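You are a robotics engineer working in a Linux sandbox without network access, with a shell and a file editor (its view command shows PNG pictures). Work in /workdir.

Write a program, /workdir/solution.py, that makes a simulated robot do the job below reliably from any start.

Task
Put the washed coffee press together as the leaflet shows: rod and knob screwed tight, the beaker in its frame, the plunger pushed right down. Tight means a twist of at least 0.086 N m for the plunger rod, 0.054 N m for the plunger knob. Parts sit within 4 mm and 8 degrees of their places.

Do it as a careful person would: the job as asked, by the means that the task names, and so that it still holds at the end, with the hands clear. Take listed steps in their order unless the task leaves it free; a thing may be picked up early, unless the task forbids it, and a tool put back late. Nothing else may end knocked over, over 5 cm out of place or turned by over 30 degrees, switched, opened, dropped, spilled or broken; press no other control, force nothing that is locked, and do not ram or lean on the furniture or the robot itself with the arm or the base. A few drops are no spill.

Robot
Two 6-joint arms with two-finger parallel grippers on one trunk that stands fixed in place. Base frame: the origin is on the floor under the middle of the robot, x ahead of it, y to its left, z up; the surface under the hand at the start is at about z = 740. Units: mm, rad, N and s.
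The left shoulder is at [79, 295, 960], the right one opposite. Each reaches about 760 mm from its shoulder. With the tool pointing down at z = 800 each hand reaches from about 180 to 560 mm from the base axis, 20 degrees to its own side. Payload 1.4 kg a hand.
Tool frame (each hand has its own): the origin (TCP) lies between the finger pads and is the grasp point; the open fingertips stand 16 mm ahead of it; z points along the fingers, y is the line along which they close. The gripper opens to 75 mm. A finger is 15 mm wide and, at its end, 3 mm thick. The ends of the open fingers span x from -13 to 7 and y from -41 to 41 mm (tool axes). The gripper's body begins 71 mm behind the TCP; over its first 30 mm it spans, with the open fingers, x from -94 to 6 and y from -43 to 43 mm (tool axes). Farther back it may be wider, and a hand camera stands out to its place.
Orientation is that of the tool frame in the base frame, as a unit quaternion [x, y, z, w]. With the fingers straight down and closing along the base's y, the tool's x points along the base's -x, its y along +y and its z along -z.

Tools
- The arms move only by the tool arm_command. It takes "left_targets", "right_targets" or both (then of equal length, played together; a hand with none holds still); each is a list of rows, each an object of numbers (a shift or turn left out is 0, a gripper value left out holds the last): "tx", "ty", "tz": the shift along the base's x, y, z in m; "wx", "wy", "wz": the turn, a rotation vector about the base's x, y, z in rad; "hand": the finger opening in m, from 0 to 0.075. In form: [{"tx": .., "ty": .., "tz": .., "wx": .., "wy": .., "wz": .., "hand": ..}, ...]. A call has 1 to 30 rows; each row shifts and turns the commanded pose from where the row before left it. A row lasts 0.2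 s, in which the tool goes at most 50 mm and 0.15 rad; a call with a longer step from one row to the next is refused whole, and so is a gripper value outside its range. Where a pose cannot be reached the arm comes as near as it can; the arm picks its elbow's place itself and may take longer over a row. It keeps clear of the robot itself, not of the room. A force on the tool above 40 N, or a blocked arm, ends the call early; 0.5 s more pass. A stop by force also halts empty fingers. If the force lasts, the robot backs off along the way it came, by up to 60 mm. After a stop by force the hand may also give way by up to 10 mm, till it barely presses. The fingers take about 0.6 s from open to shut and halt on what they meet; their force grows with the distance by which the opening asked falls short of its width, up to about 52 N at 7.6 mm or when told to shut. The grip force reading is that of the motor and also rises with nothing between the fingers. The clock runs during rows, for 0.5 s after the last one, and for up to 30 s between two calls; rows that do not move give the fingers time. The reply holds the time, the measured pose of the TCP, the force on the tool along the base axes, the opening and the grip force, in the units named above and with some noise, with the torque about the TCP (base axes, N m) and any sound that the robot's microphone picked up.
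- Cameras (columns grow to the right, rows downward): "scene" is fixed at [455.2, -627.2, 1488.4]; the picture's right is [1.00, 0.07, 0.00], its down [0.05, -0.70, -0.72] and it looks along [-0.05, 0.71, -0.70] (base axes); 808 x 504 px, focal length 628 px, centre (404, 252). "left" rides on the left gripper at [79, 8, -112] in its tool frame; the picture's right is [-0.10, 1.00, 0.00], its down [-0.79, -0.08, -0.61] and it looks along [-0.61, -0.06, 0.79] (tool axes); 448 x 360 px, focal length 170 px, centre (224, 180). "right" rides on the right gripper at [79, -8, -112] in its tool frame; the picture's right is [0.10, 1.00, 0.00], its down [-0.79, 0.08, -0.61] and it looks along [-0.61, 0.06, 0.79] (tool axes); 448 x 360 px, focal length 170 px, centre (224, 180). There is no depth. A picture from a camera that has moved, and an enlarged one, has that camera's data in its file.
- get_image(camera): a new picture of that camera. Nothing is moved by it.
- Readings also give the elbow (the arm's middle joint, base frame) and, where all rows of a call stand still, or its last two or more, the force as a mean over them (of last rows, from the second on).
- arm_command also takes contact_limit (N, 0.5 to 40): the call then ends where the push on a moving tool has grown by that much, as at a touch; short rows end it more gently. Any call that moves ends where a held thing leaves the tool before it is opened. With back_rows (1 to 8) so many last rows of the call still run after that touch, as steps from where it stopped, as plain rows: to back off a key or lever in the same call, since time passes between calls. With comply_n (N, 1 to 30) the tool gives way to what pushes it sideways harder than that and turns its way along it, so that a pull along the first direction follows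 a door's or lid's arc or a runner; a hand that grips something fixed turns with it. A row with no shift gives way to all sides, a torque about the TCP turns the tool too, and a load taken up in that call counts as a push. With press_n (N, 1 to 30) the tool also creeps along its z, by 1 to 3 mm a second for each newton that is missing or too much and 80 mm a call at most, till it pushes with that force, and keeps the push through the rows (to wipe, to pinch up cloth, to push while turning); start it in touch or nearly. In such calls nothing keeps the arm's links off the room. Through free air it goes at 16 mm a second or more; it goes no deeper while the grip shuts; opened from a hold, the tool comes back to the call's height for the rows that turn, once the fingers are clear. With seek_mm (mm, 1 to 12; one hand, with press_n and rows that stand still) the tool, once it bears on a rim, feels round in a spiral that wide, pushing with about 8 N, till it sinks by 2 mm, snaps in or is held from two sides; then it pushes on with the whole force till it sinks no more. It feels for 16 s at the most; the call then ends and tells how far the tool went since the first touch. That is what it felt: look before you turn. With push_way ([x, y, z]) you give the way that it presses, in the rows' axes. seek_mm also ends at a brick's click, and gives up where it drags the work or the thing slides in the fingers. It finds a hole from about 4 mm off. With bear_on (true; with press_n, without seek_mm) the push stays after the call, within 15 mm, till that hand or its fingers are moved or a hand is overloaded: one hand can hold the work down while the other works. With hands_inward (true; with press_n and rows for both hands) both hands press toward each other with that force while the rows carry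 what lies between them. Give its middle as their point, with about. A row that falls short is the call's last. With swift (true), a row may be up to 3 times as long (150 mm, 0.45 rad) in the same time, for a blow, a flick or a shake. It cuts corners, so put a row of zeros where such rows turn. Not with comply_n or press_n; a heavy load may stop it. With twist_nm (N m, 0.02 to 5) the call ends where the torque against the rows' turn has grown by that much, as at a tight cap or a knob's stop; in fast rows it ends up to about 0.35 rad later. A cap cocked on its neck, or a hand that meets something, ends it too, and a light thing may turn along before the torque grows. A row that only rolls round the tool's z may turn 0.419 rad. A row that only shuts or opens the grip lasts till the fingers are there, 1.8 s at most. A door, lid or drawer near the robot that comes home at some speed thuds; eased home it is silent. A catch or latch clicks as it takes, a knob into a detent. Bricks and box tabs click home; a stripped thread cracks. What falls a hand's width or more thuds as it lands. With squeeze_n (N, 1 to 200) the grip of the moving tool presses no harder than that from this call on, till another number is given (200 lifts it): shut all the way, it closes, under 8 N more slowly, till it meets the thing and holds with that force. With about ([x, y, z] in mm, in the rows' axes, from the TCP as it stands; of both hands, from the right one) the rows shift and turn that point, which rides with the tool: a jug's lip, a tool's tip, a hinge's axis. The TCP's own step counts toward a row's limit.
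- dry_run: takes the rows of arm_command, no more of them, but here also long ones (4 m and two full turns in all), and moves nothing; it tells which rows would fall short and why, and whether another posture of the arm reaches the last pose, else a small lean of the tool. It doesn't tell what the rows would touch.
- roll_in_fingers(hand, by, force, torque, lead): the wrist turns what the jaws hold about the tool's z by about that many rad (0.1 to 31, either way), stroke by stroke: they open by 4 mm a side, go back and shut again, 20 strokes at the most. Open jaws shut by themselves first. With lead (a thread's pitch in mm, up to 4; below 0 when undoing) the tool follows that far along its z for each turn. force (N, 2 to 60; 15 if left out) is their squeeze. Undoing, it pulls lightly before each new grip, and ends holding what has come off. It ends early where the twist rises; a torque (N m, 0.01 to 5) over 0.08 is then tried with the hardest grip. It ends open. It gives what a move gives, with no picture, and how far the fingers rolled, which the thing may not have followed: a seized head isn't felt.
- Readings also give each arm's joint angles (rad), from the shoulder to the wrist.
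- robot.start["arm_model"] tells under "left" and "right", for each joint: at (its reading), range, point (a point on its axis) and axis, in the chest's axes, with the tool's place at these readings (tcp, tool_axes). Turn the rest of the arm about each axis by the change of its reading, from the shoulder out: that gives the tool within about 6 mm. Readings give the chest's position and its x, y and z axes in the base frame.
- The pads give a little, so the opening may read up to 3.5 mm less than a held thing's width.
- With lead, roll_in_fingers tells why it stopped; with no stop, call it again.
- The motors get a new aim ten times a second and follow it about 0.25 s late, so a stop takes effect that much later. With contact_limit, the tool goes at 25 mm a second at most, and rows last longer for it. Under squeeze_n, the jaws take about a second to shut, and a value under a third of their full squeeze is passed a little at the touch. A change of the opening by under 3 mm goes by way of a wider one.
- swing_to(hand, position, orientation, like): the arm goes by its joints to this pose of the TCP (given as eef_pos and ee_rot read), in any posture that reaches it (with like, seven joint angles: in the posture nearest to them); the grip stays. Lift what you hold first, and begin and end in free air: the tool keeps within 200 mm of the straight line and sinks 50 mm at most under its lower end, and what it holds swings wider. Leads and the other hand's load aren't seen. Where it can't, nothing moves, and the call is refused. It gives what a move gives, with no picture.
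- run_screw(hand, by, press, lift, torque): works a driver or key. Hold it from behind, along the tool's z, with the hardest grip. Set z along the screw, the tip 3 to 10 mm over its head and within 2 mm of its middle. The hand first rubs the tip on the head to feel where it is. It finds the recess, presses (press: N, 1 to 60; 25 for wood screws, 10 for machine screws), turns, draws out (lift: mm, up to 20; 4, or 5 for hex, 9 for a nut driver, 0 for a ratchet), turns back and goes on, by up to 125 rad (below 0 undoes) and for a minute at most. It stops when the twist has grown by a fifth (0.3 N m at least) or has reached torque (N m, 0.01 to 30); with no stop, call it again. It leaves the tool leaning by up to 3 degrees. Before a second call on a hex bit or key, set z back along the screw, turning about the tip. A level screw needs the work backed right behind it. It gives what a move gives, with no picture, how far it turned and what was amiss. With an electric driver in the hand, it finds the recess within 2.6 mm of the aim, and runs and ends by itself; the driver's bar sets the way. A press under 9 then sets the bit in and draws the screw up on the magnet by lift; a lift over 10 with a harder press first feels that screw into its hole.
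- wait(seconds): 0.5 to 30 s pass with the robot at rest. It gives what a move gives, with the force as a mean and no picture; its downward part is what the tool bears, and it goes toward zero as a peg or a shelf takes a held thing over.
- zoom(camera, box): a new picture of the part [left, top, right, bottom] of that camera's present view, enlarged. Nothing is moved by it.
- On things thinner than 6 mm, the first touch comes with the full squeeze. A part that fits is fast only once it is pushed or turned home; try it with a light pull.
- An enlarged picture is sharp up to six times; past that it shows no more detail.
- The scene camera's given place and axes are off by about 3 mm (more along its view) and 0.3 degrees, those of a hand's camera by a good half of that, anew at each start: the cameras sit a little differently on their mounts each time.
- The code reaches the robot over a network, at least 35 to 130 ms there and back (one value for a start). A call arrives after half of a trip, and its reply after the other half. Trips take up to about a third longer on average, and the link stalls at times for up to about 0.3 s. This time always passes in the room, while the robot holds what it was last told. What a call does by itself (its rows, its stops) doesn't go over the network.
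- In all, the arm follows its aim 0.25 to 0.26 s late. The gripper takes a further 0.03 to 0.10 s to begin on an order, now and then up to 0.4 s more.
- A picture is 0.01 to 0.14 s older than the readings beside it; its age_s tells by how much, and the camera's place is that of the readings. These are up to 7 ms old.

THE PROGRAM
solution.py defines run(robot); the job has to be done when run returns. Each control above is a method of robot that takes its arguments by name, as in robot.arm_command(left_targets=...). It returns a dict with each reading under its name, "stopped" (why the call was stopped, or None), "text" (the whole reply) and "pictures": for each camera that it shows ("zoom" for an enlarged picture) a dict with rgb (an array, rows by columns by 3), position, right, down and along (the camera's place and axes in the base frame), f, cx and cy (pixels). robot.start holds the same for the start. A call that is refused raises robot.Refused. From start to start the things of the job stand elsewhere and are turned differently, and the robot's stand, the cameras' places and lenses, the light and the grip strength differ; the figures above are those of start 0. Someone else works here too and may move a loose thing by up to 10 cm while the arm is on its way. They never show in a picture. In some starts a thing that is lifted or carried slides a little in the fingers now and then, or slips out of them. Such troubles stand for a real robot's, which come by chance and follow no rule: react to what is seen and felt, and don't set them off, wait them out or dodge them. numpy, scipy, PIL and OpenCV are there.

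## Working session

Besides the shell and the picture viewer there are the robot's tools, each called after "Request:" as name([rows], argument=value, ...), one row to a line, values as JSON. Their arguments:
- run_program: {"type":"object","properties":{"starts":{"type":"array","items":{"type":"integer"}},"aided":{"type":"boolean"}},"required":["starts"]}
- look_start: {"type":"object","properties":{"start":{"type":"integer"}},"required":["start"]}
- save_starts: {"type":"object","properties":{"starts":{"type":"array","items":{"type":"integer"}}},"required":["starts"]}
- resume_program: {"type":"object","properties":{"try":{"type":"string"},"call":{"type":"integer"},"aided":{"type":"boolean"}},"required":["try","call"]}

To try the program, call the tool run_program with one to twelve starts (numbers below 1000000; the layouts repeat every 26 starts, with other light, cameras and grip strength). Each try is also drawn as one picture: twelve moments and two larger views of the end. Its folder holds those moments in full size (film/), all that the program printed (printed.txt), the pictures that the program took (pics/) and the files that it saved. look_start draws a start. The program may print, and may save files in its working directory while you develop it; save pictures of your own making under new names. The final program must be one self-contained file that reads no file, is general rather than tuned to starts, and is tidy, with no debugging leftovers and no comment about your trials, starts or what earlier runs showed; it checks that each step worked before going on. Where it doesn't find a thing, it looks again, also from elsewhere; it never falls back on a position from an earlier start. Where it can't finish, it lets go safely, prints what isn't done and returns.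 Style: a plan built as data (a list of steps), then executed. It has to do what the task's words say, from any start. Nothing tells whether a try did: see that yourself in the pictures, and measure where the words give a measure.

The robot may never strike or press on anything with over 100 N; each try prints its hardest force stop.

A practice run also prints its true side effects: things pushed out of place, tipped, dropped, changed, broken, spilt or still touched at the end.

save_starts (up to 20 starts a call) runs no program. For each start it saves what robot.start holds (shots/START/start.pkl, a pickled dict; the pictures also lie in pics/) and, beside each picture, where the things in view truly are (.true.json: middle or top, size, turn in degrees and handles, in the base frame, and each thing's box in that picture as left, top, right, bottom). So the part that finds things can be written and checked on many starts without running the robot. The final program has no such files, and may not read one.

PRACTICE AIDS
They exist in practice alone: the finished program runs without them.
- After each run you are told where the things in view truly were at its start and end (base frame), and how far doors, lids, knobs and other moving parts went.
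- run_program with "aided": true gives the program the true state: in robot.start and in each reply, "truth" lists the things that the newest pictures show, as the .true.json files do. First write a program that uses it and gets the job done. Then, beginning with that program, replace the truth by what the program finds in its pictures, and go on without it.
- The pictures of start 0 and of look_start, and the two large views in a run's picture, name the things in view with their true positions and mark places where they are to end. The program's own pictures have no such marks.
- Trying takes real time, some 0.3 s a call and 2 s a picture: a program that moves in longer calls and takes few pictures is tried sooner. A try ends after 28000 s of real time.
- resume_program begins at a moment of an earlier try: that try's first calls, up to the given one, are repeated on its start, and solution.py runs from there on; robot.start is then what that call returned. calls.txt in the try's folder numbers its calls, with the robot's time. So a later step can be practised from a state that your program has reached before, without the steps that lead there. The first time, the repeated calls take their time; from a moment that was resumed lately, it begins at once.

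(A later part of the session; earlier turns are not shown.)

```bash
cd /workdir; cat src/a_geometry.py src/b_shapes.py src/z_run.py
```

```text
"""Puts a coffee press together with two soft arms, guided by their hand cameras.

Lengths are in mm, angles in rad, forces in N. PLAN, at the end of the file, lists the steps.
"""
from collections import namedtuple
from contextlib import suppress
from dataclasses import dataclass
from itertools import islice, product

import cv2
import numpy as np
from numpy.linalg import inv, norm
from scipy.spatial.transform import Rotation

TABLE = 740.0
X, Y, Z = np.eye(3)


class Trouble(Exception):
    """A step did not work out."""


# ---------------------------------------------------------------- geometry

def turn(vector):
    return cv2.Rodrigues(np.asarray(vector, float))[0]


def rotvec(matrix):
    return Rotation.from_matrix(matrix).as_rotvec()


def frame(position, rotation=np.eye(3)):
    pose = np.eye(4)
    pose[:3, :3], pose[:3, 3] = rotation, position
    return pose


def apply(pose, points):
    return np.asarray(points, float) @ pose[:3, :3].T + pose[:3, 3]


def unit(vector):
    return vector / np.maximum(norm(vector, axis=-1, keepdims=True), 1e-12)


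def difference(a, b):
    """Shift and turn that take pose b to pose a."""
    return np.r_[a[:3, 3] - b[:3, 3], rotvec(a[:3, :3] @ b[:3, :3].T)]


def moved(pose, step):
    return frame(pose[:3, 3] + step[:3], turn(step[3:]) @ pose[:3, :3])


def spun(pose, centre, vector):
    """The pose turned by a rotation vector about a point."""
    return frame(centre, turn(vector)) @ frame(-centre) @ pose


def lean_between(a, b):
    """The rotation vector that takes direction a to direction b."""
    axis = np.cross(a, b)
    return unit(axis) * np.arctan2(norm(axis), a @ b)


def pointing(position, yaw, tilt):
    """Tool pose with the fingers leaning by tilt from straight down, towards the heading yaw."""
    return frame(position, turn(Z * yaw) @ turn(Y * (np.pi - tilt)))


def heading(tool):
    return np.arctan2(-tool[0, 1], tool[1, 1])


def camera_pose(picture):
    axes = np.array([picture["right"], picture["down"], picture["along"]]).T
    return frame(picture["position"], Rotation.from_matrix(axes).as_matrix())


# ---------------------------------------------------------------- arm kinematics

AXES = np.array([Z, Y, Y, Y, X, Z])
LINKS = np.array([[20, 0, 0], [0, 0, 264], [-60, 0, 245], [0, 0, 73.5], [0, 0, 0], [44, 0, 166.6]])
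LOWEST = np.array([-2.2, -1.2, 0.5, -1.45, -1.3, -1.95])
HIGHEST = np.array([2.2, 1.9, 2.9, 1.45, 1.3, 1.95])
MASSES = np.array([1.4, 1.0, 0.45, 0.4, 0.7])


class Posture:
    """An arm's links at given joint angles."""

    def __init__(self, base, angles):
        self.frames = []
        rotation, point = np.eye(3), base
        for axis, link, angle in zip(AXES, LINKS, angles):
            rotation = rotation @ turn(axis * angle)
            self.frames.append(frame(point, rotation))
            point = point + rotation @ link
        self.frames = np.array(self.frames)
        self.tool = frame(point, rotation)
        self.points = self.frames[:, :3, 3]
        self.axes = np.einsum("nij,nj->ni", self.frames[:, :3, :3], AXES)

    def jacobian(self, point):
        return np.vstack([np.cross(self.axes, point - self.points).T, self.axes.T])

    def weight(self):
        """The torque of the arm's own weight about each joint, in N m."""
        centres = np.vstack([(self.points[1:] + self.points[[2, 3, 4, 5, 5]])[:4] / 2, apply(self.tool, [-38, 0, -100])])
        levers = centres[None] - self.points[:, None]
        torques = np.einsum("jmk,jk->jm", np.cross(levers, -Z), self.axes) * MASSES * 0.00981
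        return np.triu(torques, -1).sum(1)


def solve(base, tool):
    """The joint angles that give a tool pose, or None out of reach."""
    wrist = apply(tool, -LINKS[5]) - base
    swing = np.arctan2(wrist[1], wrist[0])
    axes = turn(-Z * swing) @ tool[:3, :3]
    pitch = np.arctan2(axes[0, 2], axes[2, 2]) % (2 * np.pi)
    out = np.hypot(*wrist[:2]) - LINKS[0, 0] - LINKS[3, 2] * np.sin(pitch)
    up = wrist[2] - LINKS[3, 2] * np.cos(pitch)
    upper, fore = norm(LINKS[1:3], axis=1)
    cosine = (out ** 2 + up ** 2 - upper ** 2 - fore ** 2) / (2 * upper * fore)
    if abs(cosine) > 1:
        return None
    bend = np.arccos(cosine)
    shoulder = np.arctan2(out, up) - np.arctan2(fore * np.sin(bend), upper + fore * cosine)
    elbow = bend - np.arctan2(LINKS[2, 0], LINKS[2, 2])
    return np.array([swing, shoulder, elbow, pitch - shoulder - elbow,
                     -np.arcsin(axes[1, 2]), np.arctan2(axes[1, 0], axes[1, 1])])


# ---------------------------------------------------------------- the parts

@dataclass
class Shape:
    """A round part, with heights from its foot.

    rings (radius, height) and walls (radius, from, to) are its visible edges; solids (inner radius,
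    outer radius, from, to) hide what lies behind them; marks (height, inner radius, outer radius,
    look, poor share, good share) tell it from other things; rest is its foot's height over the table,
    quality the share of its edges that a picture usually shows.
    """
    radius: float
    height: float
    rest: float = 0.0
    mass: float = 0.02
    quality: float = 0.65
    rings: tuple = ()
    walls: tuple = ()
    solids: tuple = ()
    ball: tuple = ()
    holes: tuple = ()
    marks: tuple = ()


SHAPES = {
    "cross plate": Shape(
        29, 18, rings=((29, 1.8), (29, 0), (24.9, 1.8), (24.9, 0), (9.1, 1.8), (3, 18)), walls=((4, 4, 16.5),),
        solids=((24.9, 29, 0, 1.8), (0, 4, 0, 17)),
        marks=((2, 25.5, 28.3, "grey", .25, .75), (2, 34, 40, "wood", .5, .95), (2, 13, 20, "wood", .25, .6),
               (4, 0, 6, "grey", .3, .8))),
    "mesh disc": Shape(
        30, 1, rest=18, mass=0.01, quality=0.8, rings=((30.1, 0.8), (4.25, 0.8)), solids=((4.25, 30, -2.4, 0.8),),
        marks=((1, 14, 22, "grey", .75, .95), (1, 22, 27, "grey", .6, .95), (1, 35, 41, "wood", .5, .95),
               (1, 6, 20, "lit", .55, .85), (1, 0, 2.5, "wood", -.3, .3))),
    "spring plate": Shape(
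        29.5, 4, rest=18, quality=0.6, rings=((9, 3.8), (4.25, 3.8), (28.8, 2.5)), holes=(8, 18, 4.3, 2.3),
        solids=((4.25, 28, 0, 2.3), (4.25, 9, 0, 3.8)),
        marks=((3, 7, 11, "grey", .5, .9), (3, 24, 27, "grey", .4, .8), (3, 16, 20, "wood", .05, .25),
               (3, 35, 41, "wood", .5, .95))),
    "rod": Shape(
        8, 148, rest=8, mass=0.04, quality=0.48, rings=((8, 0), (8, 16), (3, 139), (2, 148)),
        walls=((8, 1, 15), (3, 26, 137), (2.5, 140, 147)), solids=((0, 8, 0, 16), (0, 3, 16, 139), (0, 2.5, 139, 147.5)),
        marks=((17, 0, 6, "grey", .2, .8), (8, 12, 17, "wood", .5, .9), (16, 8, 8, "rim", .1, .6),
               (145, 0, 2, "grey", .1, .7))),
    "lid": Shape(
        35.5, 38, mass=0.04, quality=0.6, rings=((35.5, 13), (29.5, 0.3), (9.2, 36.6)), walls=((9.2, 26, 36),),
        solids=((3.4, 9.2, 20, 36.6), (28, 29.5, 0.3, 13), (3.4, 35.5, 12.5, 13), (3.4, 33.6, 11.8, 13.6),
                (3.4, 28, 13, 18), (3.4, 18, 18, 23)),
        marks=((17, 15, 30, "grey", .45, .8), (13, 41, 47, "wood", .45, .9), (33, 0, 7, "dark", .4, .85),
               (17, 18, 30, "lit", .5, .9))),
    "knob": Shape(
        13.3, 25, mass=0.01, quality=0.73, ball=(13.2, 12), solids=((0, 11, 5, 19), (0, 7, 1, 23)),
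        marks=((12, 0, 10, "dark", .5, .9), (12, 0, 10, "grey", .3, .7), (12, 20, 27, "wood", .6, .95),
               (12, 20, 27, "lit", .6, .95))),
    "frame": Shape(
        37, 73, quality=0.68, rings=((36.8, 73), (34.2, 55.5), (36.8, 5.5)), solids=((34.2, 35, 55.5, 72),),
        marks=((6, 0, 30, "grey", .2, .6), (73, 36.8, 36.8, "rim", .1, .6), (5.5, 36.8, 36.8, "rim", .05, .5))),
    "beaker": Shape(
        33, 118.5, mass=0.1, quality=0.62, rings=((33.1, 118.4), (31.7, 118.6), (32.6, 1)), walls=((33, 5, 112),),
        solids=((31.6, 32.3, 0, 117.5),), marks=((118.5, 32.3, 32.3, "rim", .1, .7),)),
}


def hidden_by_solids(solids, points, eye, margin):
    """Which points have one of the solids, grown by margin, between them and the eye."""
    if not len(solids):
        return np.zeros(len(points), bool)
    inner, outer, low, high = np.array(solids, float).T[:, :, None]
    ray = eye - points
    rise = np.where(abs(ray[:, 2]) < 1e-6, 1e-6, ray[:, 2])
    ends = np.array([(low - margin - points[:, 2]) / rise, (high + margin - points[:, 2]) / rise])
    first, last = np.clip(ends.min(0), 0, 1), np.clip(ends.max(0), 0, 1)
    nearest = np.clip(-(points * ray)[:, :2].sum(1) / np.maximum((ray[:, :2] ** 2).sum(1), 1e-9), first, last)
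    radii = norm(points[:, :2] + np.array([first, last, nearest])[..., None] * ray[:, :2], axis=-1)
    return ((last > first) & (radii[2] < outer + margin) & (radii[:2].max(0) > inner - margin)).any(0)


def hidden_by_hand(opening, points, eye):
    """Which points, in the tool's frame, lie behind the fingers or the gripper's body."""
    half = opening / 2
    blocks = [[(0, 0, 1, 18), (0, 0, -1, 70), (1, 0, 0, 8), (-1, 0, 1.1, 25), (0, -side, 0, 1 - half),
               (0, side, .36, half + 10.5)] for side in (1, -1)]
    blocks.append([(0, 0, 1, -56), (0, 0, -1, 200), (1, 0, 0, 6), (-1, 0, 0, 96), (0, 1, 0, 48), (0, -1, 0, 48)])
    blocks = np.array(blocks)
    room = blocks[..., 3:] - blocks[..., :3] @ points.T
    rate = blocks[..., :3] @ (eye - points).T
    limit = room / np.where(abs(rate) < 1e-9, 1e-9, rate)
    first, last = np.where(rate < 0, limit, 0).max(1), np.where(rate >= 0, limit, 1).min(1)
    return (np.minimum(last, 1) > np.maximum(first, 0)).any(0)


# ---------------------------------------------------------------- the plan

MESH = Fitting("mesh disc", "cross plate", mouth=18, seat=2.1, dip=6, tolerance=0.5)
SPRING = Fitting("spring plate", "cross plate", mouth=18, seat=3.2, dip=6, tolerance=0.5)
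ROD = Fitting("rod", "cross plate", mouth=18, seat=7, dip=5, tolerance=0.45)
LID = Fitting("lid", "cross plate", mouth=155, seat=12, dip=10, tolerance=0.5, entry=20, slide=88, span=200)
KNOB = Fitting("knob", "cross plate", mouth=155, seat=148, dip=2.5, tolerance=0.45, span=70)
PLUNGER = Fitting("cross plate", "beaker", mouth=118.5, seat=3, dip=8, tolerance=0.7, slide=115)
BEAKER = Fitting("beaker", "frame", mouth=73, seat=5.5, dip=8, tolerance=0.6, slide=63)

PLAN = [
    ("find the parts", Job.survey),
    ("stand the cross plate within reach of both hands", Job.make_room),
    ("lay the mesh disc on the cross plate", Job.stack, MESH),
    ("lay the spring plate on the mesh disc", Job.stack, SPRING),
    ("set the rod on its thread", Job.start_thread, ROD),
    ("screw the rod tight", Job.tighten, ROD, 0.086, 17),
    ("slide the lid onto the rod", Job.stack, LID),
    ("set the knob on its thread", Job.start_thread, KNOB),
    ("screw the knob tight", Job.tighten, KNOB, 0.054, 13),
    ("push the plunger right down in the beaker", Job.sink_plunger, PLUNGER, 10),
    ("stand the beaker in its frame", Job.stack, BEAKER, 4),
    ("take the hands clear", Job.withdraw),
]


def run(robot):
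    job = Job(robot)
    for number, (_, step, *arguments) in enumerate(PLAN):
        reason = job.attempt(step, arguments)
        if reason:
            job.give_up()
            print(f"Stopped: {reason}. Not done: " + "; ".join(label for label, *_ in PLAN[number:]) + ".")
            return
    print("The coffee press is put together.")
```

```bash
cd /workdir; cat src/d_belief.py src/f_scene.py
```

```text
# ---------------------------------------------------------------- what the robot believes

class Belief:
    """One Kalman filter over the errors of both arms and the poses of all things."""

    def __init__(self):
        self.mean, self.covariance = np.zeros(0), np.zeros((0, 0))

    def add(self, deviation, mean=0.0):
        index = slice(len(self.mean), len(self.mean) + len(deviation))
        self.mean = np.pad(self.mean, (0, len(deviation)))
        self.covariance = np.pad(self.covariance, (0, len(deviation)))
        self.reset(index, mean, deviation)
        return index

    def reset(self, index, mean, deviation, like=None):
        """Sets a block anew; like is the Jacobian of what it is derived from."""
        rows = np.zeros_like(self.covariance[index]) if like is None else like @ self.covariance
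        self.mean[index], self.covariance[index], self.covariance[:, index] = mean, rows, rows.T
        self.covariance[index, index] = 0 if like is None else rows @ like.T
        self.loosen(index, deviation)

    def loosen(self, index, deviation):
        self.covariance[index, index] += np.diag(np.square(deviation))

    def fade(self, index, keep, deviation):
        self.mean[index] *= keep
        self.covariance[index] *= keep
        self.covariance[:, index] *= keep
        self.loosen(index, np.sqrt(1 - keep ** 2) * np.asarray(deviation))

    def surprise(self, model, noise):
        """How many deviations a measurement lies from what is expected."""
        residual, jacobian = model()
        return np.sqrt(residual @ np.linalg.solve(jacobian @ self.covariance @ jacobian.T + noise, residual))

    def update(self, model, noise):
        """Takes in a measurement; model gives its residual and Jacobian at the present mean."""
        prior = self.mean
        for _ in range(3):
            residual, jacobian = model()
            gain = np.linalg.solve(jacobian @ self.covariance @ jacobian.T + noise, jacobian @ self.covariance).T
            self.mean = prior + gain @ (residual + jacobian @ (self.mean - prior))
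        rest = np.eye(len(prior)) - gain @ jacobian
        self.covariance = rest @ self.covariance @ rest.T + gain @ noise @ gain.T


def spread(across, up, lean):
    """Deviations of a pose."""
    return np.array([across, across, up, lean, lean, lean])


class Thing:
    """A part, or a stack of parts on one axis, that stands in the room or rides in a hand."""

    def __init__(self, belief, name):
        self.belief, self.name, self.shape = belief, name, SHAPES[name]
        self.parts = {name: 0.0}
        self.index, self.axes = belief.add(np.ones(6)), np.eye(3)
        self.holder, self.known, self.merit = None, False, 0.0
        self.rest, self.fallen, self.handle = self.shape.rest, False, None
        self.base, self.level, self.origin = None, 0.0, None

    @property
    def stack(self):
        return [(SHAPES[name], foot) for name, foot in self.parts.items()]

    @property
    def face(self):
        """The widest shape, by which the thing is recognised, and the height of its foot."""
        return max(self.stack, key=lambda entry: entry[0].radius)

    @property
    def local(self):
        """The pose in the frame of the hand that holds it, else in the room."""
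        state = self.belief.mean[self.index]
        return frame(state[:3], turn(state[3:]) @ self.axes)

    @property
    def pose(self):
        return self.holder.tool @ self.local if self.holder else self.local

    @property
    def foot(self):
        return self.pose[:3, 3]

    @property
    def axis(self):
        return self.pose[:3, 2]

    @property
    def height(self):
        return max(foot + shape.height for shape, foot in self.stack)

    def point(self, height):
        return self.foot + self.axis * height

    def put(self, local, deviation, holder=None, like=None):
        self.axes, self.holder, self.known = local[:3, :3], holder, True
        self.belief.reset(self.index, np.r_[local[:3, 3], 0, 0, 0], deviation, like)

    def stand(self, place, deviation, guide=None):
        """Takes it to stand upright on its support, about at a place that is known from the thing guide."""
        like = guide and guide.jacobian() * spread(1, 0, 0)[:, None]
        up, lean = (3 + self.rest, 0.04) if self.fallen else (0.2, 0.003)
        self.put(frame([*place[:2], TABLE + self.rest]), spread(deviation, up, lean), like=like)

    def mount(self, base, level, doubt):
        """Takes it to sit on the axis of a standing thing, about at a level, and to be measured on its own."""
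        base.parts = {name: foot for name, foot in base.parts.items() if name not in self.parts}
        self.put(base.pose @ frame(Z * level), spread(0.25, doubt, 0.01), like=base.jacobian())
        self.base, self.level = base, level

    def merge(self, level):
        """Makes it a part of the thing that it sits on."""
        self.base.parts.update({name: level + foot for name, foot in self.parts.items()})
        self.known, self.level = False, level

    def jacobian(self):
        result = self.holder.jacobian(self.foot) if self.holder else np.zeros((6, len(self.belief.mean)))
        result[:, self.index] = np.kron(np.eye(2), self.holder.tool[:3, :3] if self.holder else np.eye(3))
        return result

    def columns(self):
        """Upright cylinders (x, y, radius, top) that enclose it."""
        return [(*self.foot[:2], shape.radius, self.foot[2] + foot + shape.height) for shape, foot in self.stack]

    def handle_columns(self):
        """Upright cylinders that enclose the frame's handle, or every place where it may be."""
        if self.name != "frame":
            return []
        if self.handle is None:
            return [(*self.foot[:2], 84, self.foot[2] + 107)]
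        return [(*(self.foot + self.handle * out)[:2], 8, self.foot[2] + top) for out, top in ((48, 99), (60, 107), (73, 101))]

    def balls(self):
        """Balls (x, y, z, radius), in its own frame, that roughly cover it."""
        result = []
        for shape, foot in self.stack:
            rim = [] if shape.radius < 15 else np.arange(8) * np.pi / 4
            for height in np.linspace(0, shape.height, int(1.5 + shape.height / 25)):
                result.append((0, 0, foot + height, min(shape.radius, 8)))
                result += [(shape.radius * np.cos(a) * .85, shape.radius * np.sin(a) * .85, foot + height, 6) for a in rim]
        return np.array(result)


# ---------------------------------------------------------------- keeping track of the things

TILES = ([20, 0, 244, 180], [204, 0, 428, 180])
HANDLE = ((48, 88), (56, 97), (66, 98), (73, 88), (75, 72), (75, 56))
REGION = np.array([[200, -480], [740, 480]])


class Scene:
    """Both arms, the things on the table, and the ways of looking at them."""

    def __init__(self, robot):
        self.robot, self.belief = robot, Belief()
        self.arms = [Arm(robot, side, self.belief) for side in ("left", "right")]
        self.things = {name: Thing(self.belief, name) for name in SHAPES}
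        self.board = []

    def other(self, arm):
        return self.arms[arm is self.arms[0]]

    def standing(self, but=()):
        return [thing for thing in self.things.values() if thing.known and not thing.holder and thing not in but]

    def snap(self, arm, box):
        picture = self.robot.zoom(camera=arm.side, box=[float(edge) for edge in box])["pictures"]["zoom"]
        return View(picture, arm.eye, arm.tone)

    def cover(self, thing):
        """A function that tells which points the hands or the other things hide from an eye."""
        hands = [(arm.opening, inv(arm.tool)) for arm in self.arms]
        others = [([(a, b, foot + low, foot + high) for shape, foot in other.stack for a, b, low, high in shape.solids],
                   inv(other.pose)) for other in self.things.values() if other.known and other is not thing]

        def hidden(points, eye):
            return np.any([hidden_by_hand(opening, apply(back, points), apply(back, eye)) for opening, back in hands]
                          + [hidden_by_solids(solids, apply(back, points), apply(back, eye), 0.4) for solids, back in others], 0)
        return hidden

    def doubt(self, arm, thing):
        """The covariance of a thing's pose against an arm's camera, and its deviation across the view."""
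        jacobian = thing.jacobian() - arm.jacobian(thing.foot, of_camera=True)
        covariance = jacobian @ self.belief.covariance @ jacobian.T
        middle = thing.point(thing.height / 2)
        ray = unit(middle - arm.eye[:3, 3])
        across = (np.eye(3) - np.outer(ray, ray)) @ np.c_[np.eye(3), np.cross(np.eye(3), middle - thing.foot).T]
        return covariance, np.sqrt(np.linalg.eigvalsh(across @ covariance @ across.T).max())

    def accept(self, arm, eye, thing, fit, limit=4.5):
        """Takes a fit, made from the camera pose eye, into the belief unless it is too far from what is expected."""
        middle = np.average(fit.points, axis=0, weights=fit.weights)
        ray, lean = middle - eye[:3, 3], 0.006 + 0.8 / max(np.ptp(fit.points @ fit.pose[:3, 2]), 25)
        flaws = np.c_[0.008 * np.r_[ray, 0, 0, 0], np.eye(6, 3) * (0.08 + 0.0004 * norm(ray)),
                      lean * np.r_[np.cross(np.eye(3), fit.pose[:3, 3] - middle).T, np.eye(3)],
                      np.r_[0, 0, 0, fit.pose[:3, 2]]]
        into = np.kron(np.eye(2), eye[:3, :3].T)
        noise, seen = into @ (fit.covariance + flaws @ flaws.T) @ into.T, inv(eye) @ fit.pose

        def model():
            jacobian = thing.jacobian() - arm.jacobian(thing.foot, of_camera=True)
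            return difference(seen, inv(arm.eye) @ thing.pose), np.kron(np.eye(2), arm.eye[:3, :3].T) @ jacobian

        if self.belief.surprise(model, noise) > limit:
            return False
        self.belief.update(model, noise)
        return True

    def track(self, arm, view, thing):
        """Measures a thing near the pose in which it is expected; tells whether it is there."""
        view.pose = arm.eye
        covariance, across = self.doubt(arm, thing)
        covariance = 4 * covariance + np.diag(spread(0.5, 0.5, 0.005) ** 2)
        hidden = self.cover(thing)
        fits = [view.fit(thing.stack, thing.pose, covariance, np.clip(2.5 * across, 0.8, 3), hidden)]
        if across > 1.5 or not fits[0] or fits[0].quality < 0.5:
            fits += [view.fit(thing.stack, frame(shift) @ thing.pose, covariance, 1.4, hidden)
                     for shift in view.shifts(thing.stack, thing.pose, across + 1, hidden, 2)]
        fit = max(filter(None, fits), key=lambda fit: fit.quality, default=None)
        enough = np.interp(across, [3, 8], [0.32, 0.5])
        return fit is not None and fit.quality > enough and self.accept(arm, view.pose, thing, fit)

    def search(self, view, thing, roam):
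        """Likely poses of a standing thing in a view, within roam of its place, as (merit, fit)."""
        low, high = REGION
        if thing.known:
            low, high = np.maximum(low, thing.foot[:2] - roam), np.minimum(high, thing.foot[:2] + roam)
        hidden = self.cover(thing)
        shape, rise = thing.face
        for likeness, place in view.candidates(shape, TABLE + thing.rest + rise, low, high, 3):
            place = place - Z * rise
            ray = place + Z * thing.height / 2 - view.eye
            fits = [view.fit(thing.stack, frame(place + ray * depth), np.diag(spread(20, 20, 0.03) ** 2), 3.5, hidden)
                    for depth in (0, -0.06, 0.06)]
            fit = max(filter(None, fits), key=lambda fit: fit.quality, default=None)
            if fit and fit.quality > 0.38:
                yield min(likeness, 1) * min(fit.quality / thing.shape.quality, 1.05), fit

    def spot(self, arm, view, things, roam=np.inf):
        """Searches a view for things, the best matches first, and gives those that it found.

        Each sighting adds to a thing's merit; a match elsewhere counts only if it has more merit than that.
        """
        view.pose, found = arm.eye, []
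        finds = [(merit - 0.2 * (thing.name == "beaker"), merit, thing, fit)
                 for thing in things for merit, fit in self.search(view, thing, roam) if merit > 0.68]
        for _, merit, thing, fit in sorted(finds, key=lambda find: -find[0]):
            place = apply(arm.eye @ inv(view.pose), fit.pose[:3, 3])
            rivals = [other for other in self.standing([thing]) if not (thing.fallen or other.fallen)
                      and norm((other.foot - place)[:2]) < 0.8 * (other.shape.radius + thing.shape.radius)]
            if thing in found or any(other in found or other.merit > merit for other in rivals):
                continue
            if thing.known and self.accept(arm, view.pose, thing, fit):
                thing.merit += merit
            elif merit > thing.merit and self.adopt(arm, view.pose, thing, fit, place):
                thing.merit = merit
            else:
                continue
            found.append(thing)
            for other in rivals:
                other.known, other.merit = False, 0.0
        return found

    def adopt(self, arm, eye, thing, fit, place):
        """Takes a fit as a thing's new place, if the thing can stand there at the size that it shows."""
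        before = self.belief.mean.copy(), self.belief.covariance.copy(), thing.axes, thing.known
        thing.stand(place, 60)
        if self.accept(arm, eye, thing, fit):
            thing.handle = None
            return True
        self.belief.mean, self.belief.covariance, thing.axes, thing.known = before
        return False

    def find_handle(self, view):
        """Finds which way the frame's black handle points, if the view shows it."""
        holder = self.things["frame"]
        angles = np.linspace(0, 2 * np.pi, 120, endpoint=False)
        headings = np.c_[np.cos(angles), np.sin(angles), 0 * angles]
        points = holder.foot + np.array([headings * out + Z * up for out, up in HANDLE]).transpose(1, 0, 2)
        seen = ~self.cover(holder)(points.reshape(-1, 3), view.eye).reshape(points.shape[:2])
        score = (view.sample(view.dark, view.project(points)) * seen).mean(1)
        score = (score + np.roll(score, 1) + np.roll(score, -1)) / 3
        if score.max() > 0.6:
            holder.handle = headings[score.argmax()]

    def window(self, arm, things, margin, near=None, span=45):
        """The part of an arm's picture that shows the things, or what of them is within span of the point near."""
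        back, low, high = inv(arm.eye), [], []
        for thing in things:
            balls = thing.balls()
            if near is not None:
                distance = norm(apply(thing.pose, balls[:, :3]) - near, axis=1)
                balls = balls[distance < max(span, distance.min() + 28)]
            local = apply(back @ thing.pose, balls[:, :3])
            depth = np.maximum(local[:, 2:], 20)
            pixels = arm.size / 2 + arm.focal * local[:, :2] / depth
            room = arm.focal * (balls[:, 3:] + margin + 2 * self.doubt(arm, thing)[1]) / depth * 1.2
            low.append((pixels - room).min(0))
            high.append((pixels + room).max(0))
        low, high = np.clip(np.min(low, 0), 0, arm.size), np.clip(np.max(high, 0), 0, arm.size)
        half = arm.size / 2 * np.clip(((high - low) / arm.size).max(), 1 / 6, 1)
        centre = np.clip((low + high) / 2, half, arm.size - half)
        return np.r_[centre - half, centre + half]

    def look(self, arm, *things, **part):
        """Measures things in one enlarged picture; tells for each whether it was seen."""
        view = self.snap(arm, self.window(arm, things, 3, **part))
        return [self.track(arm, view, thing) or
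                (not thing.holder and self.doubt(arm, thing)[1] > 2 and bool(self.spot(arm, view, [thing], 25)))
                for thing in things]

    def orient(self, arm, target):
        """Lets a camera that has just come measure the whole of a target and the things round it."""
        around = [thing for thing in self.standing() if norm(thing.foot - target.foot) < 170]
        view = self.snap(arm, self.window(arm, around if self.doubt(arm, target)[1] > 3 else [target], 0))
        for thing in sorted(around, key=lambda thing: -thing.shape.quality):
            self.track(arm, view, thing)
```

```bash
cd /workdir; cat dev/hooks.py dev/harness.py dev/sm.sh dev/lg.sh dev/build.sh; ls runs | tail -20
```

```text
from harness import *
import harness as H
from press import *
D=[1,1,1,57,57,57]
wrap(Job,'choose_grasp',lambda r,s,t,*a:log('grasp',t.name,r[0].side,'tilt %.2f'%np.arccos(-r[1][2,2]),r[0].solve(r[1])*57.3))
wrap(Arm,'grip',lambda r,s,o,*a,**k:log('  grip',s.side[0],o,'->',s.opening))
wrap(Arm,'glide',lambda r,s,g,*a,**k:log('  glide',s.side[0],'miss',difference(g,s.tool)*D))
st={}
wrap(Arm,'nudge',lambda r,s,d:log('  nudge',(d*1e3)[2:5],((s.angles-st['q'])*1e3)),lambda s,d:st.update(q=s.angles))
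wrap(Arm,'wiggle',lambda r,s,*d:log('wiggle'))
wrap(Planner,'travel',lambda r,s,a,g:log('  travel',a.side[0],g[:3,3],'miss',difference(g,a.tool)*D))
wrap(Job,'watch',lambda r,s,a,t,m,**k:log(' rel',a.held.point(m.entry)-t.point(m.mouth),'lean',lean_between(a.held.axis,t.axis)[:2]*57.3))
wrap(Job,'align',lambda r,s,*a:log('aligned %.1f'%r))
wrap(Job,'measure',lambda r,s,e,t,*a:log('level',t.name,r,'%.1f'%t.level,t.base.foot[:2]))
wrap(Job,'slide',lambda r,s,a,b,*k:log('slid to %.1f'%(a.held.foot-b.foot)[2],a.support))
_st=Job.stroke
def stroke(s,a,path,p):
    r=_st(a,path,p); log('stroke %.1f twist %.2f'%(abs(path[0]-path[-1])[5],r)); return r
Job.stroke=stroke
wrap(Job,'hangs',lambda r,s,a,b,l:log('hangs',r,a.held.foot-b.foot))
wrap(Job,'relocate',None,lambda s,a,t:log('RELOCATE',t.name))
wrap(Job,'insert',lambda r,s,t,*a,**k:log('inserted'))
last=[]
def tinit(s,*a): Exception.__init__(s,*a); last[:]=[a[0],[f.name for f in traceback.extract_stack()[-12:-1] if f.name not in('g','run','attempt')]]; log('TROUBLE',*last)
Trouble.__init__=tinit
wrap(Job,'recover',None,lambda s:log('RECOVER'))
"""Development wrapper: logs, overlays, checkpoints."""
import sys,pickle,os,traceback,time
import numpy as np,cv2
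import press as P
np.set_printoptions(precision=1,suppress=True,linewidth=200)
class Rec:
    def __init__(s,robot): s.r=robot; s.n=0; s.start=robot.start; s.Refused=robot.Refused; s.last=None; s.truth={}; s.clock=0
    def __getattr__(s,name):
        if name.startswith('__'): raise AttributeError(name)
        def f(**k):
            s.n+=1; r=getattr(s.r,name)(**k); s.last=r; s.clock=r.get('clock',s.clock)
            if r.get('truth'): s.truth.update({t['name']:t for t in r['truth']})
            if r.get('stopped'): log('STOP',r['stopped'])
            for l in r['text'].split('\n'):
                if any(w in l for w in('sound','heard','short','thud','click','crack','slid')): log('  TEXT',l[:200])
            return r
        return f
rec=None; views=[]
def log(*a): print(f'[{rec.n if rec else 0}]',*a,file=open('log.txt','a'))
def wrap(cls,name,after=None,before=None):
    f=getattr(cls,name)
    def g(s,*a,**k):
        if before: before(s,*a,**k)
        r=f(s,*a,**k)
        if after: after(r,s,*a,**k)
        return r
    setattr(cls,name,g)
fits=[]
wrap(P.View,'fit',lambda r,s,*a:fits.append((s,r)))
def draw(view,fit,col):
    if fit is None: return
    for u,w in zip(view.project(fit.points),fit.weights): cv2.circle(view.over,tuple(np.round(u*4).astype(int).tolist()),3,col if w>.4 else (255,0,0),-1,cv2.LINE_AA,2)
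def flush():
    while views:
        v=views.pop(); cv2.imwrite(f'v{v.n:04d}.jpg',v.over[...,::-1],[1,92])
def snapped(v,s,arm,box):
    flush(); v.n=rec.n; v.over=v.rgb.copy(); cv2.putText(v.over,f'{rec.n} {arm.side[0]}',(3,14),0,.5,(255,255,0)); views.append(v); cv2.imwrite(f'r{v.n:04d}.png',v.rgb[...,::-1])
    if DUMP:
        robot=s.robot; s.robot=None
        attach(s,None)
        pickle.dump((s,arm.side,dict(rgb=v.rgb,f=v.focal,cx=v.centre[0]+.5,cy=v.centre[1]+.5)),open(f's{v.n:04d}.pkl','wb')); attach(s,robot)
wrap(P.Scene,'snap',snapped); DUMP=True
sur=[0]
wrap(P.Belief,'surprise',lambda r,*a:sur.__setitem__(0,r))
pre={}
def tracked(ok,s,arm,view,t):
    f=max([f for v,f in fits if f],key=lambda f:f.quality,default=None); draw(view,f,(0,255,0) if ok else (0,160,255))
    if not ok or VERBOSE: log(f'   {arm.side[0]} {t.name[:6]}',('ok' if ok else 'NO'),f'q{f.quality:.2f} n{len(f.points)} s{sur[0]:.1f}' if f else '-',f'sd{pre["sd"]:.1f}',t.foot-pre['p'] if ok else '')
def pretrack(s,arm,view,t): fits.clear(); sur[0]=-1; pre.update(p=t.foot,sd=s.doubt(arm,t)[1])
wrap(P.Scene,'track',tracked,pretrack); VERBOSE=True
def spotted(r,s,arm,view,things,roam=0):
    if things: log('   spot',arm.side[0],[(t.name[:6],*t.foot[:2].round().astype(int).tolist(),round(float(t.merit),1)) for t in r])
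wrap(P.Scene,'spot',spotted)
def attach(job,robot):
    job.robot=robot
    for a in job.arms: a.robot=robot
    job.mishaps=(P.Trouble,robot.Refused,np.linalg.LinAlgError) if robot else None
def save(job,i):
    robot=job.robot; attach(job,None); pickle.dump((job,i,rec.n),open(f'step{i}.pkl','wb')); attach(job,robot)
def run(robot,resume=None,stop=99,extra=None):
    global rec
    rec=Rec(robot); first=0
    if resume: job,first,rec.n=pickle.load(open(resume,'rb')); attach(job,rec)
    else: job=P.Job(rec)
    if isinstance(first,str): first=99
    try:
        for i,(_,step,*args) in list(enumerate(P.PLAN))[first:stop]:
            save(job,i); log('STEP',i,_,'t',rec.clock,time.strftime('%H:%M:%S')); why=job.attempt(step,args)
            if why: log('GIVE UP',why); print(f'[{rec.n}] step {i}',why); job.give_up(); flush(); return
        save(job,min(stop,len(P.PLAN))); log('END',rec.clock,time.strftime('%H:%M:%S'))
        if extra: extra(job)
    except Exception as e: log('FAIL',traceback.format_exc()); print(f'[{rec.n}]',repr(e))
    flush()
#!/bin/sh
# sm.sh RUN : one summary a start
for d in /workdir/runs/$1_start*; do echo "== ${d##*/} $(cat $d/printed.txt | tr '\n' ' ' | cut -c1-200)"
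awk '/STEP/{st=$3} /TROUBLE|GIVE|FAIL|RELOC|TEXT|STOP/{print "  s" st, $0} ' $d/log.txt | sed -E "s/'_run_module_as_main', |'_run_code', |'<module>', //g" | cut -c1-150
awk '/STEP/{st=$3; if(st==5||st==8) printf "\n  %s:", st==5?"rod":"knob"} /stroke/{if(st==5||st==8) printf " %s/%s", lv, substr($5,2)} /level/{lv=$5} /hangs/{h=h " " $3} /wiggle/{w=w " s" st} /slid/{s=s " " $4} /level (plunger|beaker|lid|mesh|spring)/{l=l " " $(NF>7&&($3=="mesh"||$3=="spring")?6:5)} END{print "\n  hangs" h, "| wiggle" w, "| slid" s, "| levels" l}' $d/log.txt | sed 1d
done
#!/bin/sh
# lg.sh RUN [from-call [to-call]] : the log without the routine lines
f=$(ls -d /workdir/runs/$1* | tail -1)/log.txt
awk -v a=${2:-0} -v b=${3:-99999} '{n=$1; gsub(/[][]/,"",n); if (n+0>=a && n+0<=b) print}' $f | grep -v -E "${SKIP:-^\[[0-9]+\]   +(nudge|grip|glide|travel|[lr] [a-z ]+ ok|spot)|\]  rel}" | sed -E 's/ +/ /g' | cut -c1-${W:-170}
cd /workdir/src && cat [a-z]_*.py > /workdir/dev/press.py
031_start3
031_start5
031_start7
031_start9
032_start0
032_start1
032_start10
032_start2
032_start3
032_start5
032_start6
032_start8
033_start0
033_start12
033_start2
033_start3
033_start5
033_start6
033_start7
033_start8
```

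```bash
cd /workdir; dev/sm.sh 033
```

```text
== 033_start0 
  s5 [264] TROUBLE the rod is not seen on its thread ['tighten']
  s5 [303] TROUBLE the rod is not seen on its thread ['tighten']
  rod: 12.8/.07 12.9/.07 12.7/.07 12.2/.07 11.8/.09 11.3/.07 10.8/.08 10.3/.08 9.7/.06 9.1/.09 8.4/.07 8.0/.20
  knob: 151.1/.08 150.6/.10 150.3/.13 150.0/.08 149.8/.05 149.4/.09 149.0/.05 148.6/.07 148.2/.08 147.8/.07 147.5/.09 147.1/.24
  hangs True True | wiggle | slid slide 49.4 -7.1 9.9 | levels 2.0 3.3 13.4 3.0 1.8 4.9
== 033_start12 
  s9 [499] TROUBLE lost sight of the plunger ['sink_plunger', 'insert', 'entered', 'watch']
  rod: 13.5/.10 13.6/.11 13.3/.12 12.9/.12 12.4/.09 11.8/.07 11.3/.07 10.9/.06 10.2/.11 9.8/.09 9.0/.11 8.4/.27
  knob: 151.3/.10 150.9/.09 150.5/.10 150.3/.08 150.0/.08 149.6/.09 149.3/.08 149.0/.11 148.5/.10 148.2/.09 147.9/.10 147.6/.20
  hangs True True | wiggle s9 s9 | slid slide 50.2 1.2 6.1 | levels 2.3 3.2 12.8 3.0 1.9 4.7
== 033_start2 
  s7 [327]   TEXT left hand out of reach, approached as far as the arm can: row 5 (row 5: the arm would meet the robot's body; short by 19.0 mm and 0.
  s7 [327] TROUBLE something is in the way of the left arm ['start_thread', 'present', 'post', 'travel', 'follow']
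  s7 [335]   TEXT left hand out of reach, approached as far as the arm can: row 2 (row 2: joint 4 at its end (1 is at the shoulder); short by 19.0 mm 
  s7 [335] TROUBLE something is in the way of the left arm ['recover', 'seek', 'travel', 'follow']
  s7 [338]   TEXT left hand out of reach, approached as far as the arm can: row 1 (row 1: joint 4 at its end (1 is at the shoulder); short by 31.0 mm 
  s7 [339] TROUBLE something is in the way of the left arm ['start_thread', 'present', 'retire', 'follow']
  s7 [340]   TEXT left hand out of reach, approached as far as the arm can: row 2 (row 2: joint 4 at its end (1 is at the shoulder); short by 34.0 mm 
  s7 [347]   TEXT left hand out of reach, approached as far as the arm can: row 2 (row 2: the arm would meet the robot's body; short by 18.0 mm and 0.
  s7 [347] TROUBLE something is in the way of the left arm ['recover', 'seek', 'travel', 'follow']
  s7 [350]   TEXT left hand out of reach, approached as far as the arm can: row 1 (row 1: joint 4 at its end (1 is at the shoulder); short by 43.0 mm 
  s7 [351] TROUBLE something is in the way of the left arm ['start_thread', 'present', 'retire', 'follow']
  s7 [352]   TEXT left hand out of reach, approached as far as the arm can: row 2 (row 2: joint 4 at its end (1 is at the shoulder); short by 34.0 mm 
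  s7 [359]   TEXT left hand out of reach, approached as far as the arm can: row 1 (row 1: the arm would meet the robot's body; short by 7.0 mm and 0.0
  s7 [359] TROUBLE something is in the way of the left arm ['recover', 'seek', 'travel', 'follow']
  s7 [362]   TEXT left hand out of reach, approached as far as the arm can: row 1 (row 1: joint 4 at its end (1 is at the shoulder); short by 44.0 mm 
  s7 [363] TROUBLE something is in the way of the left arm ['start_thread', 'present', 'retire', 'follow']
  s10 [576] TROUBLE something is in the way of the left arm ['stack', 'insert', 'present', 'pick', 'close_on', 'glide', 'follow']
  s10 [586] STOP stopped in row 4 (left hand): the arm was blocked; the commanded pose is now the measured one
  s10 [586]   TEXT left hand out of reach, approached as far as the arm can: row 3 (row 3: the arm would meet the other arm; short by 4.0 mm and 0.0 r
  s10 [586] TROUBLE the left arm stopped in row 4 (left hand): the arm was blocked; the commanded pose is now the measured one ['recover', 'seek', 're
  s10 [597] TROUBLE something is in the way of the left arm ['stack', 'insert', 'dip', 'align', 'glide', 'follow']
  s10 [688] TROUBLE lost sight of the frame ['stack', 'insert', 'dip', 'align', 'watch']
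  rod: 12.9/.06 12.5/.05 11.9/.07 11.6/.06 11.0/.10 10.7/.06 10.2/.08 9.7/.06 9.2/.04 8.8/.06 8.2/.06 7.7/.18
  knob: 151.1/.04 150.8/.07 150.6/.04 150.3/.06 150.0/.07 149.8/.08 149.4/.05 149.1/.06 148.6/.07 148.2/.08 148.0/.06 147.6/.07 147.3/.18
  hangs True False False False False True | wiggle s9 s10 | slid slide 48.3 1.3 10.0 | levels 2.1 3.2 12.4 1.4 6.6
== 033_start3 
  s6 [275] RELOCATE lid
  rod: 12.8/.11 12.3/.07 11.8/.05 11.3/.09 10.7/.04 10.2/.08 9.7/.07 9.1/.04 8.6/.07 8.0/.07 7.4/.02 6.9/.18 6.4/.18 6.9/.13 6.6/.14 6.7/.21
  knob: 151.1/.04 150.6/.04 150.3/.06 150.1/.05 149.6/.02 149.1/.06 148.8/.06 148.4/.06 148.0/.07 147.6/.02 147.3/.07 146.8/.20
  hangs True True | wiggle s9 | slid slide 49.3 2.5 7.3 | levels 3.1 3.4 11.8 1.6 4.9
== 033_start5 
  s6 [286] RELOCATE lid
  s10 [504] TROUBLE something is in the way of the left arm ['stack', 'insert', 'present', 'pick', 'close_on', 'glide', 'follow']
  rod: 13.3/.10 13.3/.04 13.0/.10 12.7/.09 12.2/.08 11.7/.08 11.3/.07 10.8/.10 10.3/.10 9.8/.06 9.3/.08 8.6/.23 8.0/.21
  knob: 151.3/.04 151.0/.06 150.9/.06 150.6/0.01 150.3/.05 149.8/.04 149.4/.04 149.1/.05 148.8/.07 148.4/.06 148.2/.07 147.8/.16
  hangs True True | wiggle s9 | slid slide 48.4 3.6 4.8 | levels 2.9 3.2 10.3 3.0 1.8 6.3
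== 033_start6 
  s1 [32] RELOCATE cross plate
  s10 [493] TROUBLE something is in the way of the left arm ['stack', 'insert', 'present', 'pick', 'close_on', 'glide', 'follow']
  s10 [548] TROUBLE could not line the beaker up ['stack', 'insert', 'dip', 'align']
  rod: 13.4/.07 13.4/.07 13.2/.06 12.8/.06 12.3/.11 11.9/.07 11.3/.08 10.8/.08 10.2/.08 9.8/.09 9.0/.12 8.5/.27
  knob: 151.5/.10 151.1/.11 150.8/.11 150.6/.10 150.3/.11 150.1/.12 149.6/.08 149.3/.10 149.1/.08 148.7/.11 148.2/.11 147.8/.22
  hangs True True | wiggle s9 | slid slide 47.6 -0.7 7.7 | levels 2.1 3.0 13.7 1.4 4.7
== 033_start7 
  s6 [294] RELOCATE lid
  rod: 12.6/.07 12.5/.08 12.5/.07 12.3/.08 12.1/.08 11.0/.02 10.8/.06 10.0/.06 9.8/.05 9.3/.07 9.3/.09 8.5/.25 7.9/.23
  knob: 151.6/.09 151.6/.07 151.1/.04 150.6/.06 150.3/.05 150.0/.05 149.6/.05 149.3/.07 148.8/.06 148.4/.05 147.9/.06 147.6/.19
  hangs True True | wiggle s9 | slid slide 49.9 3.3 8.0 | levels 2.0 3.3 11.0 1.6 5.3
== 033_start8 
  rod: 13.7/.10 13.6/.12 13.3/.08 12.8/.08 12.3/.07 11.8/.09 11.3/.13 10.8/.08 10.3/.13 9.8/.14 9.3/.10 8.6/.23 8.0/.26
  knob: 151.5/.07 151.2/.09 151.0/.07 150.6/.08 150.4/.09 149.9/.08 149.5/.07 149.1/.07 148.8/.09 148.5/.10 148.1/.12 147.6/.24
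  hangs True True | wiggle | slid slide 49.6 2.7 7.3 | levels 2.9 3.0 16.7 13.6 1.0 6.1
```

```bash
cd /workdir; SKIP='nudge|spot| [lr] [a-z ]+ (ok|NO)' W=260 dev/lg.sh 033_start2 305 380
```

```text
[307] rel [ -2.4 -2.2 -12.2] lean [ 3. -3.2]
[307] inserted
[308] slid to 48.3 -1.0
[310] grip r 37.3 -> 36.7
[311] glide r miss [-0.8 0.2 -1.8 -0.2 0.1 -0.1]
[312] level lid True 12.4 [ 270.3 -114.9]
[312] STEP 7 set the knob on its thread t 620.3 23:21:41
[312] grasp knob right tilt 0.26 [ 31.5 34.2 113.5 18. -4.4 -16.8]
[315] travel r [ 374.1 -107.8 814.9] miss [ 0. 2.1 -2. -0.1 0. -0.2]
[316] grip r 52 -> 51.9
[318] glide r miss [-0.7 -0.1 -1.5 -0.2 0.1 -0.3]
[320] glide r miss [ 0.2 0.1 -0.5 0. 0. -0. ]
[321] grip r 0 -> 25.3
[322] glide r miss [ 2. 1.2 4.6 0.3 -0.5 0. ]
[324] travel r [ 269.5 -116.6 945.8] miss [-2. -0.5 1. -0.2 0.1 -0.2]
[327] TEXT left hand out of reach, approached as far as the arm can: row 5 (row 5: the arm would meet the robot's body; short by 19.0 mm and 0.035 rad)
[327] TROUBLE something is in the way of the left arm ['_run_code', '<module>', 'start_thread', 'present', 'post', 'travel', 'follow']
[327] RECOVER
[329] grip l 41.8 -> 41.5
[331] glide r miss [ 0.9 0.8 0.9 0.4 -0.4 -0.1]
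[332] glide r miss [ 0.8 1.2 -0.3 0.3 -0.4 0. ]
[333] glide r miss [-0.2 0.1 -0. 0.2 -0.2 0. ]
[335] TEXT left hand out of reach, approached as far as the arm can: row 2 (row 2: joint 4 at its end (1 is at the shoulder); short by 19.0 mm and 0.017 rad)
[335] TROUBLE something is in the way of the left arm ['_run_code', '<module>', 'recover', 'seek', 'travel', 'follow']
[337] hangs False [ 22.1 -185.7 270.9]
[338] TEXT left hand out of reach, approached as far as the arm can: row 1 (row 1: joint 4 at its end (1 is at the shoulder); short by 31.0 mm and 0.052 rad)
[339] TROUBLE something is in the way of the left arm ['_run_module_as_main', '_run_code', '<module>', 'start_thread', 'present', 'retire', 'follow']
[339] RECOVER
[340] TEXT left hand out of reach, approached as far as the arm can: row 2 (row 2: joint 4 at its end (1 is at the shoulder); short by 34.0 mm and 0.035 rad)
[341] grip l 59.5 -> 59.9
[343] glide r miss [-1.1 -0.7 2.1 0. -0.6 -0.1]
[344] glide r miss [-1. -0.1 2.3 -0. -0.6 -0. ]
[345] glide r miss [-1.9 0. 2.3 0. -0.6 0. ]
[347] TEXT left hand out of reach, approached as far as the arm can: row 2 (row 2: the arm would meet the robot's body; short by 18.0 mm and 0.017 rad)
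[347] TROUBLE something is in the way of the left arm ['_run_code', '<module>', 'recover', 'seek', 'travel', 'follow']
[349] hangs False [ 25.3 -185.4 270.2]
[350] TEXT left hand out of reach, approached as far as the arm can: row 1 (row 1: joint 4 at its end (1 is at the shoulder); short by 43.0 mm and 0.07 rad)
[351] TROUBLE something is in the way of the left arm ['_run_module_as_main', '_run_code', '<module>', 'start_thread', 'present', 'retire', 'follow']
[351] RECOVER
[352] TEXT left hand out of reach, approached as far as the arm can: row 2 (row 2: joint 4 at its end (1 is at the shoulder); short by 34.0 mm and 0.017 rad)
[353] grip l 75.0 -> 74.7
[355] glide r miss [-0.9 -0.3 2.5 0. -0.7 -0.1]
[356] glide r miss [-1.8 0.3 1.8 -0. -0.7 0.1]
[357] glide r miss [-1.2 -0.1 1.9 -0. -0.7 -0.1]
[359] TEXT left hand out of reach, approached as far as the arm can: row 1 (row 1: the arm would meet the robot's body; short by 7.0 mm and 0.017 rad)
[359] TROUBLE something is in the way of the left arm ['_run_code', '<module>', 'recover', 'seek', 'travel', 'follow']
[361] hangs False [ 24.7 -185.2 271.2]
[362] TEXT left hand out of reach, approached as far as the arm can: row 1 (row 1: joint 4 at its end (1 is at the shoulder); short by 44.0 mm and 0.052 rad)
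[363] TROUBLE something is in the way of the left arm ['_run_module_as_main', '_run_code', '<module>', 'start_thread', 'present', 'retire', 'follow']
[363] RECOVER
[366] glide r miss [-0.2 -0. 2.2 0. -0.7 -0. ]
[367] glide r miss [-0.3 -0. 2.5 0. -0.7 -0. ]
[368] glide r miss [-0.8 -0.1 1.5 -0. -0.7 -0.1]
[371] travel l [ 310. 140. 1010.] miss [ 2.5 -2.9 7.7 -1.4 -1.5 -1.3]
[375] travel l [ 340. 200. 1010.] miss [ 0.3 1.1 -3.2 0.1 0.4 0.5]
[379] travel l [ 480. 130. 1080.] miss [ 0. -1.7 -4.8 0.2 0.8 0.2]
```

```bash
cd /workdir; ls runs/033_start2 | grep -v -E '^(r|s|v)[0-9]{4}' ; sed -n 322,345p runs/033_start2/calls.txt | cut -c1-420; cat dev/t_res.py
```

```text
calls.txt
film
film.png
log.txt
pics
printed.txt
solution.py
step0.pkl
step1.pkl
step10.pkl
step11.pkl
step12.pkl
step2.pkl
step3.pkl
step4.pkl
step5.pkl
step6.pkl
step7.pkl
step8.pkl
step9.pkl
322 645.1 s arm_command
323 650.0 s arm_command
324 650.8 s swing_to
325 650.8 s zoom
326 659.2 s arm_command
327 660.8 s arm_command
328 662.1 s arm_command
329 663.1 s arm_command
330 664.2 s arm_command
331 666.2 s arm_command
332 668.2 s arm_command
333 670.2 s arm_command
334 674.8 s arm_command
335 676.0 s arm_command
336 676.0 s zoom
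337 676.6 s zoom
338 678.0 s arm_command
339 681.2 s arm_command
340 682.1 s arm_command
341 683.1 s arm_command
342 684.2 s arm_command
343 686.2 s arm_command
344 688.2 s arm_command
345 690.2 s arm_command
import sys,glob,pickle; sys.path.insert(0,'/workdir/dev')
from press import *
np.set_printoptions(precision=2,suppress=True,linewidth=200)
def load(run,n):
    job,side,pic=pickle.load(open(sorted(glob.glob(f'/workdir/runs/{run}*'))[-1]+f'/s{n:04d}.pkl','rb')); arm=job.arms[side=='right']
    for n,t in job.things.items(): t.shape=SHAPES[n]
    return job,arm,View(pic,arm.eye,arm.tone)
if __name__=='__main__':
  for a in sys.argv[2:]:
    run,n=a.split(':'); job,arm,v=load(run,int(n)); t=job.things[sys.argv[1]]
    cov,ac=job.doubt(arm,t); f=v.fit(t.stack,t.pose,4*cov+np.diag(spread(.5,.5,.005)**2),3,job.cover(t))
    R=np.kron(np.eye(2),v.pose[:3,:3].T); k=np.array([1,1,1,57,57,57])
    print(a,arm.side,'q%.2f'%f.quality,'res',R@difference(f.pose,t.pose)*k,'sd fit',np.sqrt(np.diag(R@f.covariance@R.T))*k,'sd prior',np.sqrt(np.diag(R@cov@R.T))*k,'dist %.0f'%norm(t.foot-v.eye))
```

```bash
cd /workdir; grep -h "TEXT" runs/0[23]*/log.txt | sed -E 's/^\[[0-9]+\] +//; s/[0-9.]+ mm/N mm/; s/[0-9.]+ rad/N rad/; s/row [0-9]+/row R/g' | cut -c1-170 | sort | uniq -c | sort -rn | head -30; grep -l "robot's body" runs/*/log.txt
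```

```text
      6 TEXT left hand out of reach, approached as far as the arm can: row R (row R: joint 4 at its end (1 is at the shoulder); short by N mm and N rad)
      4 TEXT heard: thud
      3 TEXT left hand out of reach, approached as far as the arm can: row R (row R: the arm would meet the robot's body; short by N mm and N rad)
      2 TEXT heard: thud, thud, thud
      2 TEXT heard: thud, thud
      1 TEXT right hand out of reach, approached as far as the arm can: row R (row R: the arm would meet the robot's body; short by N mm and N rad)
      1 TEXT left hand out of reach, approached as far as the arm can: row R (row R: the arm would meet the other arm; short by N mm and N rad)
runs/032_start5/log.txt
runs/033_start2/log.txt
```

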